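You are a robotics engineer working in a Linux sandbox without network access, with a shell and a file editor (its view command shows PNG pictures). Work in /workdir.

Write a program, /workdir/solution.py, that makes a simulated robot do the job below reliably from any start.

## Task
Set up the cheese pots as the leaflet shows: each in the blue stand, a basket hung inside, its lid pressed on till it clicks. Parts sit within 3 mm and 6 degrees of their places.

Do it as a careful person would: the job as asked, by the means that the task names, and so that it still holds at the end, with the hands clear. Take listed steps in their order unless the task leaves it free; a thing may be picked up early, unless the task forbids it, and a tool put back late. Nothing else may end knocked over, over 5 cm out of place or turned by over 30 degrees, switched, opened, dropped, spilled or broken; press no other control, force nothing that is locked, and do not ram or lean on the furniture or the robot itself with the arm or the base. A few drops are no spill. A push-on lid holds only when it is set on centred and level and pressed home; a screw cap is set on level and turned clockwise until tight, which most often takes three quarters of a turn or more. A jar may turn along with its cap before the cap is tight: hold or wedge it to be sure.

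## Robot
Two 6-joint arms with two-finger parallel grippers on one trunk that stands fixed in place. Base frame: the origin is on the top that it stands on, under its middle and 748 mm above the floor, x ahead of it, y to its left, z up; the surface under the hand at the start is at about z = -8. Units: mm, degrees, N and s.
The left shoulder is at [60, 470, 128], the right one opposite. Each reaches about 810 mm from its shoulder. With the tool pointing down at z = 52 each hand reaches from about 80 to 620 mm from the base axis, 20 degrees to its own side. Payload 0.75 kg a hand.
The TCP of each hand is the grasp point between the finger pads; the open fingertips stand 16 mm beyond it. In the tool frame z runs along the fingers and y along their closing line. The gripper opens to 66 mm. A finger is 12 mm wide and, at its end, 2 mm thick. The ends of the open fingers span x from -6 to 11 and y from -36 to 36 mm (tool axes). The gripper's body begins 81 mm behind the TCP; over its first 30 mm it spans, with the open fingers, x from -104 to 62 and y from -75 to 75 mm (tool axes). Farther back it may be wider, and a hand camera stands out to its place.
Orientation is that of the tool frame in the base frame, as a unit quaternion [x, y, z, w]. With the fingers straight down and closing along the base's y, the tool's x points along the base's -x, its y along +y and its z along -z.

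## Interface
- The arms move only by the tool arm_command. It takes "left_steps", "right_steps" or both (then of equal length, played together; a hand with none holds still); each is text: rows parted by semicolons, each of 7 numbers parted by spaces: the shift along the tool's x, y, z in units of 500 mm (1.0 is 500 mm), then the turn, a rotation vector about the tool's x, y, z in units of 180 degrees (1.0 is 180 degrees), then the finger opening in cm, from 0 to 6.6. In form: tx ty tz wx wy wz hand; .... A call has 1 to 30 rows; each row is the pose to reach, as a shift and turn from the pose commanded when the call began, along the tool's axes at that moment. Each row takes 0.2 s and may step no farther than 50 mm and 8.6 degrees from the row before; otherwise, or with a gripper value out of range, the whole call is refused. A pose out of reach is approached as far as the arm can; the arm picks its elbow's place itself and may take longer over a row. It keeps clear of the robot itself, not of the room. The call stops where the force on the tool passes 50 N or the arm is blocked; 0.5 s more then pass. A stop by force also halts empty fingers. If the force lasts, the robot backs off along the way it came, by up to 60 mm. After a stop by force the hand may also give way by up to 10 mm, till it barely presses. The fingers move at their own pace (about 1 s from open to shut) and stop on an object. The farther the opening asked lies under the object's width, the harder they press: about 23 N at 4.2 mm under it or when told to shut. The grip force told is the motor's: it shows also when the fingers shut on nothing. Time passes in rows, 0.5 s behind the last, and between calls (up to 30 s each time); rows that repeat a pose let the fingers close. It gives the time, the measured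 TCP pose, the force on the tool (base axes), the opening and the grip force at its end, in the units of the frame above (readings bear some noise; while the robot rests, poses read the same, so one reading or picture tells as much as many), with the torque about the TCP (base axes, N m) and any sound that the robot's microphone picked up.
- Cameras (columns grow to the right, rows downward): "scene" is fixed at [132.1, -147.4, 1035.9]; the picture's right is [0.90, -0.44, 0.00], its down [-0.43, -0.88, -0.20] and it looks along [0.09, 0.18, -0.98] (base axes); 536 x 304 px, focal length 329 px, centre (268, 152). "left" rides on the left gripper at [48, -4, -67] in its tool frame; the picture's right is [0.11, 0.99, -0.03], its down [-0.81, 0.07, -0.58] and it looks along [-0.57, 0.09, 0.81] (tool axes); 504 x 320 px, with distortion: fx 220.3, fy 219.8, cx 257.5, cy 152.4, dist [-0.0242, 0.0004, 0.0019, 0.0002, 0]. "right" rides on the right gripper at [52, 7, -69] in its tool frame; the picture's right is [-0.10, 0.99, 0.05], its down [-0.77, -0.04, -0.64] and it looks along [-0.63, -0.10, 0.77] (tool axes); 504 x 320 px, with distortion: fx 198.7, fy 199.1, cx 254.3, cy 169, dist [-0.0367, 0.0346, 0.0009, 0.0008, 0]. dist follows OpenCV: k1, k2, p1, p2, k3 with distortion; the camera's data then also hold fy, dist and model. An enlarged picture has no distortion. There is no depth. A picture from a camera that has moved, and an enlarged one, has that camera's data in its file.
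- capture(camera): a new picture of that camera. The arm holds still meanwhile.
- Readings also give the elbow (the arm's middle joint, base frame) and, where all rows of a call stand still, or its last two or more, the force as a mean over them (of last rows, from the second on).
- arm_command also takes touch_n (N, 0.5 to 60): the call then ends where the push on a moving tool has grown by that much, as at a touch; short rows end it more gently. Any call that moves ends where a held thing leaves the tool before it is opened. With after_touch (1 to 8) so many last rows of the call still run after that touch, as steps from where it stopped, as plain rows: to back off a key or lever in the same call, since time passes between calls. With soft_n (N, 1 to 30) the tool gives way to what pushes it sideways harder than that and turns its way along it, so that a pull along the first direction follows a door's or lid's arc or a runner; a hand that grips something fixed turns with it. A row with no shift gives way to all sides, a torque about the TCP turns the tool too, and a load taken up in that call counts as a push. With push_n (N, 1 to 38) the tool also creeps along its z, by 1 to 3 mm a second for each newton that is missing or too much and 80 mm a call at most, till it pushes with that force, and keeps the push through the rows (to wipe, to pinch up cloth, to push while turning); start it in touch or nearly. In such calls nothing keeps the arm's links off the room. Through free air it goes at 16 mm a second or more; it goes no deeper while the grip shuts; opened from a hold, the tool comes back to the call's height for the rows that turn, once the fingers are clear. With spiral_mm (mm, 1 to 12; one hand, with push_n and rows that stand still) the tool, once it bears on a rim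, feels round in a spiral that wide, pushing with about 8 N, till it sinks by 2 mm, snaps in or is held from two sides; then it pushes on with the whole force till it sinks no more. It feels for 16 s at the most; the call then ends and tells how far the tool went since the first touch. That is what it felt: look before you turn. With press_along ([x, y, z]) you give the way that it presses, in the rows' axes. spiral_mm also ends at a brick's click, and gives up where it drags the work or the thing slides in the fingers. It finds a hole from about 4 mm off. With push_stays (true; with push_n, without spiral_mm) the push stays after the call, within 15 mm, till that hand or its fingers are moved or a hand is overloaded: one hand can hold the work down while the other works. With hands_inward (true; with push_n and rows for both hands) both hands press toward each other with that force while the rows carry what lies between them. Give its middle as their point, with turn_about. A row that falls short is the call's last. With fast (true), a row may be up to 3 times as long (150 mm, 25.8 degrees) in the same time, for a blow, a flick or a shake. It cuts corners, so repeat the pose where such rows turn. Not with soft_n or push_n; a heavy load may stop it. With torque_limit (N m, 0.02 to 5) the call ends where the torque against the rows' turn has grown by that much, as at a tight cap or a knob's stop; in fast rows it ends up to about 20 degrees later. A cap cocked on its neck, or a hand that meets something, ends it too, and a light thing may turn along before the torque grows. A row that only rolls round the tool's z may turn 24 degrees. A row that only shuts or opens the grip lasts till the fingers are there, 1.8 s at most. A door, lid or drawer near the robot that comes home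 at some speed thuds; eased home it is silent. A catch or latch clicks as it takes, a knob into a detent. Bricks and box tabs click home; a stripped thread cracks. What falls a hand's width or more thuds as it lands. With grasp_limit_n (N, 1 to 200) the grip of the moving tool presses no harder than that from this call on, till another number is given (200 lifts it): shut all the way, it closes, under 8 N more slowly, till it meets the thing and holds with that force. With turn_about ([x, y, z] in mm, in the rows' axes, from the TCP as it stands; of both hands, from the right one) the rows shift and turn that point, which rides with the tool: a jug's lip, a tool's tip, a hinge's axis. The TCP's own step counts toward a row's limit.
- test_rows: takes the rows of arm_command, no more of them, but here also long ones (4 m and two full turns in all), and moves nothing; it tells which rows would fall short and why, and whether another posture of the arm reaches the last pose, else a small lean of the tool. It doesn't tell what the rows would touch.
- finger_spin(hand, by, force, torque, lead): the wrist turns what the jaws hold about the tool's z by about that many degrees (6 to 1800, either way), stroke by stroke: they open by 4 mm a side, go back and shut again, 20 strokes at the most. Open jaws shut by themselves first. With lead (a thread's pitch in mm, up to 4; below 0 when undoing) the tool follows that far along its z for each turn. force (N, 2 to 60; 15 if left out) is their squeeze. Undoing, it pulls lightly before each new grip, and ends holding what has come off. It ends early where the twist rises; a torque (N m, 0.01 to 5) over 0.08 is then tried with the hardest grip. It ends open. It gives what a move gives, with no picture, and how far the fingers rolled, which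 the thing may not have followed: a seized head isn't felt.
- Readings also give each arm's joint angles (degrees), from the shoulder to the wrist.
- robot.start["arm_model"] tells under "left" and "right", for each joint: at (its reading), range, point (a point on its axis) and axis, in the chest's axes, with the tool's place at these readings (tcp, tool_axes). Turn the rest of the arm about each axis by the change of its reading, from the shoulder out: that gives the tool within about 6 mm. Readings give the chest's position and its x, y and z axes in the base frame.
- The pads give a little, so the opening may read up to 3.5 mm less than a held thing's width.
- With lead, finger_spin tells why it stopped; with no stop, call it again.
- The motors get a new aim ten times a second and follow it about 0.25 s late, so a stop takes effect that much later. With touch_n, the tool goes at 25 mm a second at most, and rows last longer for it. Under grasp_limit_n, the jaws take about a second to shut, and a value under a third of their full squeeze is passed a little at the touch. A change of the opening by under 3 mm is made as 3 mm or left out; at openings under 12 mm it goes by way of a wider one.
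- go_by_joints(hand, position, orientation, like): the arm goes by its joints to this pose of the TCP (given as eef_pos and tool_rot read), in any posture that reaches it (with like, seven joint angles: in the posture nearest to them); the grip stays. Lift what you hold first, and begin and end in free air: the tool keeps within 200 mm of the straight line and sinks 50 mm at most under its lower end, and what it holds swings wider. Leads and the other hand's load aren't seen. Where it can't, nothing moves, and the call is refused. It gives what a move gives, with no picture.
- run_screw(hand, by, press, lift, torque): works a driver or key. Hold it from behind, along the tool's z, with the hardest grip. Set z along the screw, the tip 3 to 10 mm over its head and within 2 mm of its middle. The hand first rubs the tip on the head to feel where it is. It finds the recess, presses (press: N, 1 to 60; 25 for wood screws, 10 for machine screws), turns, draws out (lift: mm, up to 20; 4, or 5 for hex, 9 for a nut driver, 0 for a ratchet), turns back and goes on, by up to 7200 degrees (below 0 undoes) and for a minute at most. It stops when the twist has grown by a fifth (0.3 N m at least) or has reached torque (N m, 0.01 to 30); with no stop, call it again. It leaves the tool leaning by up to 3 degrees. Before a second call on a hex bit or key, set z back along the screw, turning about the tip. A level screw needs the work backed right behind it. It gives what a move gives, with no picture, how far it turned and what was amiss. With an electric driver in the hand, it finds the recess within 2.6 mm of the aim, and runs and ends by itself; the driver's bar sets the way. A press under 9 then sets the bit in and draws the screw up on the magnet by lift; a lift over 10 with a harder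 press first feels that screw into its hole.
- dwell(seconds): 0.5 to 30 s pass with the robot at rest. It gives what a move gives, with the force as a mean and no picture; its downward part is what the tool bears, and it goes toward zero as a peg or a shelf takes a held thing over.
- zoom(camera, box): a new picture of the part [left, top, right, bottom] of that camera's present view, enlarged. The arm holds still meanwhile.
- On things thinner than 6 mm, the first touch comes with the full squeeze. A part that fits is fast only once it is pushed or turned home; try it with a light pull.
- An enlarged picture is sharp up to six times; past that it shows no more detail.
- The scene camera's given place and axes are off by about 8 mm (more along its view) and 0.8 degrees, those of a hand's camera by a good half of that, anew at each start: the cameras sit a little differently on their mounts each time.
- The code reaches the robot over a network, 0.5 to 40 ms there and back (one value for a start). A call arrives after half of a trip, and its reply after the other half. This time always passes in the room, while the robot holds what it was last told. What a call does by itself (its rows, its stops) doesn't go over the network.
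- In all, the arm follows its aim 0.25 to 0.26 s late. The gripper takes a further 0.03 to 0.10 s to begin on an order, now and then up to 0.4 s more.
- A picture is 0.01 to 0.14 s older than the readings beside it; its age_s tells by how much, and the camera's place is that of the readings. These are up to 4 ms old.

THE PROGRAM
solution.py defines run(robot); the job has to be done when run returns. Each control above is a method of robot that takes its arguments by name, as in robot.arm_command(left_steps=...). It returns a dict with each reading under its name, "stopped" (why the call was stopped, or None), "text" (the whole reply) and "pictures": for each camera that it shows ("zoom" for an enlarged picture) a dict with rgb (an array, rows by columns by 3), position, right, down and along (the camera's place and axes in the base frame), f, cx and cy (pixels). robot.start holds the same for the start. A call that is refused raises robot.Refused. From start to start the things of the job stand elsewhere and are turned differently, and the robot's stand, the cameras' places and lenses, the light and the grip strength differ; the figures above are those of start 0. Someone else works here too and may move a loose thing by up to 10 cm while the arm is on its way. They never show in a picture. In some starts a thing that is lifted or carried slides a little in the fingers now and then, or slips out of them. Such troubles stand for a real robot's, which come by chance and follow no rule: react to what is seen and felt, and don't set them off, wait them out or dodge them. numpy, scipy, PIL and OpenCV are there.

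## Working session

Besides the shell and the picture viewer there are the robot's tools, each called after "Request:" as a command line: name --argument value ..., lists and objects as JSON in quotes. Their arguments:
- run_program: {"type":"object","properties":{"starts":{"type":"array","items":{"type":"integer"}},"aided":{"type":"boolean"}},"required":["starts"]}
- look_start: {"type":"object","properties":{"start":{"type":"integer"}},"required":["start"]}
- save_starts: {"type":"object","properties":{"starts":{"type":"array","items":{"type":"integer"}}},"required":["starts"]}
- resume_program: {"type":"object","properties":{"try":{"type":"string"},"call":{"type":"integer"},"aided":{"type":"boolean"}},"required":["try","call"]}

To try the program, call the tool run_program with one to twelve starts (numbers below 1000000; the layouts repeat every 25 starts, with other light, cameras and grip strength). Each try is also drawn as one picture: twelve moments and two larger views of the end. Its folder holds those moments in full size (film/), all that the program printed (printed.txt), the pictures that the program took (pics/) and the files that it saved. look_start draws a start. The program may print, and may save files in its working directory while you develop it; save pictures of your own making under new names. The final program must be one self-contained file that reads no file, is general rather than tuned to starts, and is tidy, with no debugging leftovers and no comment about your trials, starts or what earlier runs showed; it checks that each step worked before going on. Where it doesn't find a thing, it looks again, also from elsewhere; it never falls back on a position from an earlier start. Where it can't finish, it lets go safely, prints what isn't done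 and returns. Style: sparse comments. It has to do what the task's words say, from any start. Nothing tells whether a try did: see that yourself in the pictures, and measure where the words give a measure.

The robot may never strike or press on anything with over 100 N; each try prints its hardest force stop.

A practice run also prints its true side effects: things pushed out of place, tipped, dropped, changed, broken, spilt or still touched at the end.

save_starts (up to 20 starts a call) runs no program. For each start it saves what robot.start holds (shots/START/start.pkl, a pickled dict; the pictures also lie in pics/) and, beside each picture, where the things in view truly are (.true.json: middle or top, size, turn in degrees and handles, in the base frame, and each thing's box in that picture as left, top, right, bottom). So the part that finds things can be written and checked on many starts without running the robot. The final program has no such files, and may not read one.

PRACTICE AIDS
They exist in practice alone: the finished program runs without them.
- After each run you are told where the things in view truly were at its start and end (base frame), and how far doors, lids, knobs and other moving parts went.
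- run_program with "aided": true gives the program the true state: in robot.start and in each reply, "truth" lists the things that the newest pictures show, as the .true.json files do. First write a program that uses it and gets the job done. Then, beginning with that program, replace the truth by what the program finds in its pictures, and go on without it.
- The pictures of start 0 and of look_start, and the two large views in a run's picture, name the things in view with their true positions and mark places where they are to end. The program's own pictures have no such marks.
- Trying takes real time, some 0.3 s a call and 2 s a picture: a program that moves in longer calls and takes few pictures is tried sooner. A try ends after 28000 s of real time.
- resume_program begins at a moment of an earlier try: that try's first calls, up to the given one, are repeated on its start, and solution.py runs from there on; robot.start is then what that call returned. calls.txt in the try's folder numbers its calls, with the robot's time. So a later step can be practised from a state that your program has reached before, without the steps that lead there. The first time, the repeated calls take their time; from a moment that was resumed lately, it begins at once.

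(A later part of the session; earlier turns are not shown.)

Request:
run_program --starts '[200,201,202,203,204,205,206,207,208,209,210,211]'

```text
start 200: the program ran to its end; ended at 658 s after 346 calls; force stops 0; side effects: none; picture: runs/036_start200/film.png
truly, at the start (base frame, mm): blue stoneware stand middle [300.0, 3.0, 5.0], turned -85.0 degrees; brown cheese pot middle [477.0, 78.0, 22.0], turned -50.0 degrees; white draining basket middle [480.0, 10.0, 16.0], turned -44.0 degrees; brown cheese pot middle [183.0, -162.0, 22.0], turned -21.0 degrees; white draining basket middle [330.0, 276.0, 16.0], turned 0.0 degrees; brown cheese pot middle [300.0, 172.0, 22.0], turned 24.0 degrees; white draining basket middle [167.0, 238.0, 16.0], turned -125.0 degrees; brown cheese pot middle [285.0, -334.0, 22.0], turned -157.0 degrees; white draining basket middle [255.0, -156.0, 16.0], turned 170.0 degrees; green lid middle [479.0, 205.0, 2.0], turned 131.0 degrees; green lid middle [254.0, 267.0, 2.0], turned -89.0 degrees; green lid middle [486.0, -81.0, 2.0], turned -66.0 degrees; green lid middle [468.0, -262.0, 2.0], turned -111.0 degrees; cheese pot leaflet middle [658.0, 41.0, 134.0], turned -86.0 degrees
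truly, at the end (base frame, mm): blue stoneware stand middle [300.0, 2.0, 5.0], turned -85.0 degrees; brown cheese pot middle [340.0, 49.0, 32.0], turned -62.0 degrees; brown cheese pot middle [347.0, -38.0, 32.0], turned -35.0 degrees; brown cheese pot middle [260.0, -44.0, 32.0], turned -3.0 degrees; white draining basket middle [254.0, 41.0, 47.0], turned -124.0 degrees; brown cheese pot middle [253.0, 40.0, 32.0], turned -124.0 degrees; white draining basket middle [347.0, -38.0, 47.0], turned 167.0 degrees; green lid middle [340.0, 49.0, 65.0], turned 107.0 degrees; green lid middle [260.0, -44.0, 65.0], turned -112.0 degrees; green lid middle [347.0, -38.0, 65.0], turned -51.0 degrees; green lid middle [253.0, 40.0, 65.0], turned -71.0 degrees; white whey tray middle [604.0, 519.0, 3.0], turned -86.0 degrees; draining rack middle [650.0, -424.0, 2.0], turned -87.0 degrees
Done: all pots are set up.

start 201: the program ran to its end; ended at 797 s after 413 calls; force stops 0; side effects: none; picture: runs/036_start201/film.png
truly, at the start (base frame, mm): blue stoneware stand middle [293.0, -32.0, 7.0], turned -94.0 degrees; brown cheese pot middle [283.0, -247.0, 24.0], turned -170.0 degrees; white draining basket middle [136.0, 152.0, 18.0], turned 147.0 degrees; brown cheese pot middle [250.0, -361.0, 24.0], turned 157.0 degrees; white draining basket middle [397.0, 160.0, 18.0], turned -59.0 degrees; brown cheese pot middle [358.0, -338.0, 24.0], turned -93.0 degrees; white draining basket middle [231.0, 211.0, 18.0], turned 123.0 degrees; brown cheese pot middle [205.0, 340.0, 24.0], turned 65.0 degrees; white draining basket middle [477.0, 37.0, 18.0], turned 117.0 degrees; green lid middle [504.0, 146.0, 4.0], turned -7.0 degrees; green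 lid middle [437.0, 248.0, 4.0], turned -85.0 degrees; green lid middle [485.0, -79.0, 4.0], turned 0.0 degrees; green lid middle [469.0, -229.0, 4.0], turned 102.0 degrees; cheese pot leaflet middle [656.0, 3.0, 116.0], turned -89.0 degrees; draining rack middle [592.0, -493.0, 4.0], turned -76.0 degrees
truly, at the end (base frame, mm): blue stoneware stand middle [293.0, -32.0, 7.0], turned -94.0 degrees; brown cheese pot middle [245.0, -74.0, 34.0], turned -150.0 degrees; brown cheese pot middle [334.0, -80.0, 34.0], turned -170.0 degrees; brown cheese pot middle [251.0, 16.0, 34.0], turned -48.0 degrees; white draining basket middle [246.0, -73.0, 50.0], turned 100.0 degrees; brown cheese pot middle [340.0, 9.0, 34.0], turned 48.0 degrees; white draining basket middle [334.0, -81.0, 50.0], turned 102.0 degrees; green lid middle [251.0, 16.0, 68.0], turned -38.0 degrees; green lid middle [340.0, 9.0, 68.0], turned -115.0 degrees; green lid middle [245.0, -74.0, 68.0], turned 23.0 degrees; green lid middle [334.0, -80.0, 68.0], turned 127.0 degrees; draining rack middle [592.0, -493.0, 4.0], turned -76.0 degrees; white whey tray middle [643.0, 462.0, 4.0], turned -91.0 degrees
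Setback: stopped in row 24 (left hand): the held thing left the tool; the commanded pose is now the measured one
Done: all pots are set up.

start 202: the program ran to its end; ended at 610 s after 320 calls; force stops 0; side effects: none; picture: runs/036_start202/film.png
truly, at the start (base frame, mm): blue stoneware stand middle [230.0, -80.0, 11.0], turned 0.0 degrees; brown cheese pot middle [421.0, -124.0, 28.0], turned -87.0 degrees; white draining basket middle [147.0, -345.0, 22.0], turned -157.0 degrees; brown cheese pot middle [93.0, 104.0, 28.0], turned -120.0 degrees; white draining basket middle [324.0, 205.0, 22.0], turned -54.0 degrees; brown cheese pot middle [386.0, -410.0, 28.0], turned -108.0 degrees; white draining basket middle [351.0, 139.0, 22.0], turned -148.0 degrees; brown cheese pot middle [277.0, -457.0, 28.0], turned -144.0 degrees; white draining basket middle [320.0, -302.0, 22.0], turned -125.0 degrees; green lid middle [410.0, 239.0, 7.0], turned 151.0 degrees; green lid middle [415.0, 11.0, 7.0], turned 152.0 degrees; green lid middle [426.0, -267.0, 7.0], turned -78.0 degrees; green lid middle [533.0, -373.0, 7.0], turned 59.0 degrees; cheese pot leaflet middle [623.0, -92.0, 124.0], turned -96.0 degrees
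truly, at the end (base frame, mm): blue stoneware stand middle [230.0, -80.0, 11.0], turned 0.0 degrees; brown cheese pot middle [276.0, -126.0, 39.0], turned -72.0 degrees; brown cheese pot middle [275.0, -34.0, 39.0], turned -102.0 degrees; brown cheese pot middle [184.0, -34.0, 39.0], turned -40.0 degrees; brown cheese pot middle [185.0, -125.0, 39.0], turned -76.0 degrees; green lid middle [184.0, -34.0, 74.0], turned 112.0 degrees; green lid middle [275.0, -34.0, 74.0], turned 117.0 degrees; green lid middle [185.0, -125.0, 74.0], turned -37.0 degrees; green lid middle [276.0, -126.0, 74.0], turned 106.0 degrees; draining rack middle [554.0, -580.0, 7.0], turned -80.0 degrees; white whey tray middle [628.0, 369.0, 8.0], turned -93.0 degrees
Done: all pots are set up.

start 203: the program ran to its end; ended at 631 s after 342 calls; force stops 0; side effects: none; picture: runs/036_start203/film.png
truly, at the start (base frame, mm): blue stoneware stand middle [250.0, -34.0, 7.0], turned -94.0 degrees; brown cheese pot middle [211.0, 173.0, 24.0], turned -23.0 degrees; white draining basket middle [275.0, -196.0, 18.0], turned -82.0 degrees; brown cheese pot middle [303.0, -339.0, 24.0], turned -131.0 degrees; white draining basket middle [428.0, -30.0, 18.0], turned 40.0 degrees; brown cheese pot middle [99.0, -314.0, 24.0], turned -126.0 degrees; white draining basket middle [96.0, 270.0, 18.0], turned 151.0 degrees; brown cheese pot middle [56.0, -99.0, 24.0], turned -97.0 degrees; white draining basket middle [186.0, 319.0, 18.0], turned 176.0 degrees; green lid middle [426.0, 178.0, 3.0], turned -106.0 degrees; green lid middle [313.0, 288.0, 3.0], turned -134.0 degrees; green lid middle [399.0, -104.0, 3.0], turned -87.0 degrees; green lid middle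 [384.0, -218.0, 3.0], turned -71.0 degrees; cheese pot leaflet middle [589.0, 4.0, 128.0], turned -88.0 degrees; draining rack middle [588.0, -457.0, 2.0], turned -90.0 degrees; white whey tray middle [524.0, 463.0, 3.0], turned -82.0 degrees
truly, at the end (base frame, mm): blue stoneware stand middle [250.0, -34.0, 7.0], turned -94.0 degrees; brown cheese pot middle [300.0, 9.0, 35.0], turned -23.0 degrees; brown cheese pot middle [292.0, -83.0, 35.0], turned -102.0 degrees; brown cheese pot middle [209.0, 16.0, 35.0], turned -125.0 degrees; brown cheese pot middle [202.0, -76.0, 35.0], turned -98.0 degrees; green lid middle [300.0, 9.0, 70.0], turned -129.0 degrees; green lid middle [209.0, 16.0, 70.0], turned -170.0 degrees; green lid middle [202.0, -76.0, 70.0], turned -65.0 degrees; green lid middle [292.0, -83.0, 70.0], turned -49.0 degrees; white whey tray middle [524.0, 463.0, 3.0], turned -82.0 degrees; draining rack middle [588.0, -457.0, 2.0], turned -90.0 degrees
Done: all pots are set up.

start 204: the program ran to its end; ended at 823 s after 418 calls; force stops 0; side effects: none; picture: runs/036_start204/film.png
truly, at the start (base frame, mm): blue stoneware stand middle [252.0, -143.0, 11.0], turned -97.0 degrees; brown cheese pot middle [163.0, 63.0, 28.0], turned 0.0 degrees; white draining basket middle [285.0, -383.0, 22.0], turned 61.0 degrees; brown cheese pot middle [457.0, -196.0, 28.0], turned 139.0 degrees; white draining basket middle [213.0, 168.0, 22.0], turned 109.0 degrees; brown cheese pot middle [277.0, 32.0, 28.0], turned -168.0 degrees; white draining basket middle [411.0, 243.0, 22.0], turned 21.0 degrees; brown cheese pot middle [200.0, -438.0, 28.0], turned -51.0 degrees; white draining basket middle [429.0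, -422.0, 22.0], turned -162.0 degrees; green lid middle [445.0, -90.0, 7.0], turned 45.0 degrees; green lid middle [305.0, 130.0, 7.0], turned 67.0 degrees; green lid middle [438.0, -328.0, 7.0], turned -99.0 degrees; draining rack middle [557.0, -633.0, 6.0], turned -91.0 degrees; cheese pot leaflet middle [624.0, -136.0, 137.0], turned -91.0 degrees; white whey tray middle [593.0, 329.0, 6.0], turned -82.0 degrees
truly, at the end (base frame, mm): blue stoneware stand middle [252.0, -143.0, 11.0], turned -97.0 degrees; brown cheese pot middle [292.0, -195.0, 39.0], turned -30.0 degrees; white draining basket middle [293.0, -195.0, 55.0], turned 92.0 degrees; brown cheese pot middle [303.0, -103.0, 39.0], turned 161.0 degrees; white draining basket middle [302.0, -103.0, 55.0], turned 103.0 degrees; brown cheese pot middle [200.0, -183.0, 39.0], turned -167.0 degrees; brown cheese pot middle [212.0, -91.0, 39.0], turned 5.0 degrees; white draining basket middle [200.0, -182.0, 55.0], turned -103.0 degrees; green lid middle [292.0, -195.0, 74.0], turned 72.0 degrees; green lid middle [212.0, -91.0, 74.0], turned 45.0 degrees; green lid middle [303.0, -103.0, 74.0], turned 2.0 degrees; green lid middle [200.0, -183.0, 74.0], turned -55.0 degrees; draining rack middle [557.0, -633.0, 6.0], turned -91.0 degrees; white whey tray middle [593.0, 329.0, 6.0], turned -82.0 degrees
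Done: all pots are set up.

start 205: the program ran to its end; ended at 592 s after 306 calls; force stops 0; side effects: none; picture: runs/036_start205/film.png
truly, at the start (base frame, mm): blue stoneware stand middle [253.0, -88.0, 10.0], turned -94.0 degrees; brown cheese pot middle [178.0, 91.0, 28.0], turned -17.0 degrees; white draining basket middle [147.0, 175.0, 22.0], turned 180.0 degrees; brown cheese pot middle [325.0, -489.0, 28.0], turned -74.0 degrees; white draining basket middle [395.0, -330.0, 22.0], turned 134.0 degrees; brown cheese pot middle [252.0, -322.0, 28.0], turned 29.0 degrees; white draining basket middle [474.0, -258.0, 22.0], turned 158.0 degrees; brown cheese pot middle [372.0, 306.0, 28.0], turned -41.0 degrees; white draining basket middle [290.0, 78.0, 22.0], turned 26.0 degrees; green lid middle [267.0, 206.0, 7.0], turned 24.0 degrees; green lid middle [454.0, 156.0, 7.0], turned -121.0 degrees; green lid middle [421.0, 58.0, 7.0], turned -176.0 degrees; green lid middle [448.0, -101.0, 7.0], turned 39.0 degrees; cheese pot leaflet middle [636.0, -14.0, 119.0], turned -83.0 degrees; draining rack middle [637.0, -513.0, 5.0], turned -90.0 degrees
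truly, at the end (base frame, mm): blue stoneware stand middle [254.0, -86.0, 10.0], turned -95.0 degrees; brown cheese pot middle [204.0, -128.0, 39.0], turned -32.0 degrees; brown cheese pot middle [297.0, -136.0, 39.0], turned -15.0 degrees; brown cheese pot middle [305.0, -44.0, 39.0], turned 51.0 degrees; brown cheese pot middle [212.0, -36.0, 39.0], turned -87.0 degrees; green lid middle [204.0, -128.0, 75.0], turned 0.0 degrees; green lid middle [305.0, -44.0, 75.0], turned -146.0 degrees; green lid middle [212.0, -36.0, 75.0], turned 160.0 degrees; green lid middle [297.0, -136.0, 75.0], turned 50.0 degrees; white whey tray middle [563.0, 431.0, 6.0], turned -83.0 degrees; draining rack middle [637.0, -513.0, 5.0], turned -90.0 degrees
Done: all pots are set up.

start 206: the program ran to its end; ended at 651 s after 359 calls; force stops 0; side effects: none; picture: runs/036_start206/film.png
truly, at the start (base frame, mm): blue stoneware stand middle [298.0, -46.0, 8.0], turned -89.0 degrees; brown cheese pot middle [461.0, 5.0, 26.0], turned -150.0 degrees; white draining basket middle [346.0, -308.0, 20.0], turned 22.0 degrees; brown cheese pot middle [215.0, -241.0, 26.0], turned -64.0 degrees; white draining basket middle [106.0, -203.0, 20.0], turned 60.0 degrees; brown cheese pot middle [303.0, 154.0, 26.0], turned -114.0 degrees; white draining basket middle [166.0, 251.0, 20.0], turned 95.0 degrees; brown cheese pot middle [265.0, 394.0, 26.0], turned -120.0 degrees; white draining basket middle [441.0, -272.0, 20.0], turned 86.0 degrees; green lid middle [407.0, 197.0, 5.0], turned -51.0 degrees; green lid middle [464.0, 321.0, 5.0], turned -149.0 degrees; green lid middle [533.0, -309.0, 5.0], turned 156.0 degrees; green lid middle [466.0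, -166.0, 5.0], turned -73.0 degrees; cheese pot leaflet middle [647.0, -37.0, 135.0], turned -94.0 degrees
truly, at the end (base frame, mm): blue stoneware stand middle [298.0, -45.0, 8.0], turned -89.0 degrees; brown cheese pot middle [251.0, -94.0, 37.0], turned -171.0 degrees; brown cheese pot middle [346.0, -92.0, 37.0], turned -66.0 degrees; brown cheese pot middle [344.0, 3.0, 37.0], turned -119.0 degrees; brown cheese pot middle [249.0, 2.0, 37.0], turned -166.0 degrees; green lid middle [344.0, 3.0, 74.0], turned -71.0 degrees; green lid middle [249.0, 2.0, 74.0], turned 163.0 degrees; green lid middle [346.0, -92.0, 74.0], turned -169.0 degrees; green lid middle [251.0, -94.0, 74.0], turned -46.0 degrees; draining rack middle [597.0, -514.0, 4.0], turned -94.0 degrees; white whey tray middle [660.0, 420.0, 4.0], turned -95.0 degrees
Done: all pots are set up.

start 207: the program ran to its end; ended at 665 s after 357 calls; force stops 0; side effects: none; picture: runs/036_start207/film.png
truly, at the start (base frame, mm): blue stoneware stand middle [272.0, 66.0, 6.0], turned 92.0 degrees; brown cheese pot middle [243.0, 260.0, 22.0], turned 58.0 degrees; white draining basket middle [470.0, 170.0, 17.0], turned 41.0 degrees; brown cheese pot middle [301.0, -349.0, 22.0], turned 27.0 degrees; white draining basket middle [426.0, 70.0, 17.0], turned -79.0 degrees; brown cheese pot middle [290.0, -149.0, 22.0], turned -95.0 degrees; white draining basket middle [311.0, 237.0, 17.0], turned -55.0 degrees; brown cheese pot middle [430.0, -266.0, 22.0], turned -162.0 degrees; white draining basket middle [406.0, -72.0, 17.0], turned -68.0 degrees; green lid middle [373.0, 330.0, 3.0], turned 48.0 degrees; green lid middle [536.0, 303.0, 3.0], turned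 95.0 degrees; green lid middle [421.0, -162.0, 3.0], turned 73.0 degrees; green lid middle [320.0, -235.0, 3.0], turned -58.0 degrees; cheese pot leaflet middle [647.0, -4.0, 115.0], turned -77.0 degrees
truly, at the end (base frame, mm): blue stoneware stand middle [274.0, 67.0, 6.0], turned 91.0 degrees; brown cheese pot middle [316.0, 110.0, 32.0], turned 54.0 degrees; brown cheese pot middle [231.0, 110.0, 32.0], turned 73.0 degrees; brown cheese pot middle [232.0, 24.0, 32.0], turned -95.0 degrees; brown cheese pot middle [317.0, 24.0, 32.0], turned -131.0 degrees; green lid middle [316.0, 110.0, 65.0], turned 20.0 degrees; green lid middle [231.0, 110.0, 65.0], turned 51.0 degrees; green lid middle [317.0, 24.0, 65.0], turned 96.0 degrees; green lid middle [232.0, 24.0, 65.0], turned -30.0 degrees; white whey tray middle [580.0, 527.0, 4.0], turned -84.0 degrees
Setback: the pot is not where it was
Done: all pots are set up.

start 208: the program ran to its end; ended at 546 s after 287 calls; force stops 0; side effects: none; picture: runs/036_start208/film.png
truly, at the start (base frame, mm): blue stoneware stand middle [223.0, 33.0, 11.0], turned -94.0 degrees; brown cheese pot middle [376.0, 40.0, 28.0], turned 70.0 degrees; white draining basket middle [154.0, 194.0, 22.0], turned -38.0 degrees; brown cheese pot middle [290.0, -248.0, 28.0], turned 20.0 degrees; white draining basket middle [59.0, -291.0, 22.0], turned 1.0 degrees; brown cheese pot middle [141.0, -179.0, 28.0], turned -115.0 degrees; white draining basket middle [393.0, -96.0, 22.0], turned 101.0 degrees; brown cheese pot middle [109.0, 283.0, 28.0], turned -47.0 degrees; white draining basket middle [205.0, 410.0, 22.0], turned -106.0 degrees; green lid middle [329.0, 169.0, 8.0], turned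 83.0 degrees; green lid middle [297.0, 285.0, 8.0], turned 163.0 degrees; green lid middle [283.0, -122.0, 8.0], turned -85.0 degrees; green lid middle [202.0, -380.0, 8.0], turned 25.0 degrees; cheese pot leaflet middle [534.0, 22.0, 133.0], turned -90.0 degrees; draining rack middle [487.0, -468.0, 8.0], turned -84.0 degrees
truly, at the end (base frame, mm): blue stoneware stand middle [223.0, 33.0, 11.0], turned -94.0 degrees; brown cheese pot middle [271.0, 74.0, 39.0], turned 65.0 degrees; brown cheese pot middle [176.0, -9.0, 39.0], turned 48.0 degrees; brown cheese pot middle [265.0, -15.0, 39.0], turned -126.0 degrees; brown cheese pot middle [182.0, 80.0, 39.0], turned -43.0 degrees; green lid middle [182.0, 80.0, 73.0], turned 59.0 degrees; green lid middle [271.0, 74.0, 73.0], turned 138.0 degrees; green lid middle [176.0, -9.0, 74.0], turned -66.0 degrees; green lid middle [265.0, -15.0, 73.0], turned 56.0 degrees; white whey tray middle [460.0, 471.0, 7.0], turned -78.0 degrees; draining rack middle [487.0, -468.0, 8.0], turned -84.0 degrees
Done: all pots are set up.

start 209: the program ran to its end; ended at 677 s after 356 calls; force stops 0; side effects: none; picture: runs/036_start209/film.png
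truly, at the start (base frame, mm): blue stoneware stand middle [270.0, -124.0, 14.0], turned -9.0 degrees; brown cheese pot middle [478.0, -69.0, 32.0], turned 106.0 degrees; white draining basket middle [578.0, -324.0, 25.0], turned 94.0 degrees; brown cheese pot middle [322.0, 237.0, 32.0], turned -69.0 degrees; white draining basket middle [336.0, 93.0, 25.0], turned -84.0 degrees; brown cheese pot middle [205.0, -379.0, 32.0], turned 177.0 degrees; white draining basket middle [198.0, 124.0, 25.0], turned -100.0 degrees; brown cheese pot middle [419.0, 326.0, 32.0], turned -18.0 degrees; white draining basket middle [301.0, -484.0, 25.0], turned -69.0 degrees; green lid middle [462.0, 66.0, 11.0], turned 43.0 degrees; green lid middle [409.0, 217.0, 11.0], turned -82.0 degrees; green lid middle [300.0, -367.0, 11.0], turned 156.0 degrees; green lid middle [430.0, -360.0, 11.0], turned 41.0 degrees; cheese pot leaflet middle [636.0, -65.0, 132.0], turned -86.0 degrees
truly, at the end (base frame, mm): 
Done: all pots are set up.

start 210: the program ran to its end; ended at 691 s after 363 calls; force stops 0; side effects: none; picture: runs/036_start210/film.png
truly, at the start (base frame, mm): blue stoneware stand middle [288.0, -155.0, 13.0], turned -92.0 degrees; brown cheese pot middle [349.0, 37.0, 31.0], turned -34.0 degrees; white draining basket middle [418.0, -336.0, 24.0], turned -130.0 degrees; brown cheese pot middle [209.0, -436.0, 31.0], turned -147.0 degrees; white draining basket middle [354.0, 173.0, 24.0], turned 167.0 degrees; brown cheese pot middle [257.0, 76.0, 31.0], turned -113.0 degrees; white draining basket middle [455.0, -212.0, 24.0], turned 151.0 degrees; brown cheese pot middle [463.0, -79.0, 31.0], turned 148.0 degrees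; white draining basket middle [497.0, -364.0, 24.0], turned -85.0 degrees; green lid middle [441.0, 79.0, 10.0], turned -89.0 degrees; green lid middle [517.0, 144.0, 10.0], turned -97.0 degrees; green lid middle [360.0, -451.0, 10.0], turned -171.0 degrees; green lid middle [344.0, -346.0, 10.0], turned 66.0 degrees; cheese pot leaflet middle [634.0, -117.0, 134.0], turned -91.0 degrees
truly, at the end (base frame, mm): blue stoneware stand middle [289.0, -154.0, 13.0], turned -92.0 degrees; brown cheese pot middle [333.0, -202.0, 41.0], turned -49.0 degrees; brown cheese pot middle [336.0, -110.0, 41.0], turned -111.0 degrees; brown cheese pot middle [244.0, -106.0, 41.0], turned -127.0 degrees; brown cheese pot middle [241.0, -200.0, 41.0], turned 160.0 degrees; green lid middle [336.0, -110.0, 77.0], turned -107.0 degrees; green lid middle [244.0, -106.0, 77.0], turned -133.0 degrees; green lid middle [333.0, -202.0, 77.0], turned -130.0 degrees; green lid middle [241.0, -200.0, 77.0], turned 96.0 degrees; white whey tray middle [590.0, 354.0, 8.0], turned -88.0 degrees; draining rack middle [606.0, -597.0, 9.0], turned -91.0 degrees
Setback: missed the pot
Done: all pots are set up.

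start 211: the program ran to its end; ended at 589 s after 317 calls; force stops 0; side effects: none; picture: runs/036_start211/film.png
truly, at the start (base frame, mm): blue stoneware stand middle [275.0, -74.0, 4.0], turned -92.0 degrees; brown cheese pot middle [333.0, -314.0, 20.0], turned 119.0 degrees; white draining basket middle [234.0, -226.0, 15.0], turned -88.0 degrees; brown cheese pot middle [47.0, 131.0, 20.0], turned 15.0 degrees; white draining basket middle [167.0, 204.0, 15.0], turned 97.0 degrees; brown cheese pot middle [432.0, 172.0, 20.0], turned 2.0 degrees; white draining basket middle [252.0, 146.0, 15.0], turned 16.0 degrees; brown cheese pot middle [224.0, -372.0, 20.0], turned -95.0 degrees; white draining basket middle [351.0, -224.0, 15.0], turned 50.0 degrees; green lid middle [423.0, -5.0, 1.0], turned -147.0 degrees; green lid middle [362.0, 323.0, 1.0], turned 29.0 degrees; green lid middle [118.0, -249.0, 1.0], turned -27.0 degrees; green lid middle [412.0, -119.0, 1.0], turned 97.0 degrees; cheese pot leaflet middle [603.0, -67.0, 127.0], turned -90.0 degrees; white whey tray middle [583.0, 413.0, 2.0], turned -90.0 degrees
truly, at the end (base frame, mm): blue stoneware stand middle [277.0, -74.0, 4.0], turned -92.0 degrees; brown cheese pot middle [317.0, -117.0, 30.0], turned 144.0 degrees; brown cheese pot middle [320.0, -34.0, 30.0], turned 47.0 degrees; brown cheese pot middle [236.0, -32.0, 30.0], turned -29.0 degrees; brown cheese pot middle [233.0, -114.0, 30.0], turned -58.0 degrees; green lid middle [233.0, -114.0, 61.0], turned 170.0 degrees; green lid middle [236.0, -32.0, 61.0], turned -15.0 degrees; green lid middle [320.0, -34.0, 61.0], turned -44.0 degrees; green lid middle [317.0, -117.0, 61.0], turned 106.0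 degrees; draining rack middle [561.0, -533.0, 2.0], turned -83.0 degrees; white whey tray middle [583.0, 413.0, 2.0], turned -90.0 degrees
Done: all pots are set up.
```

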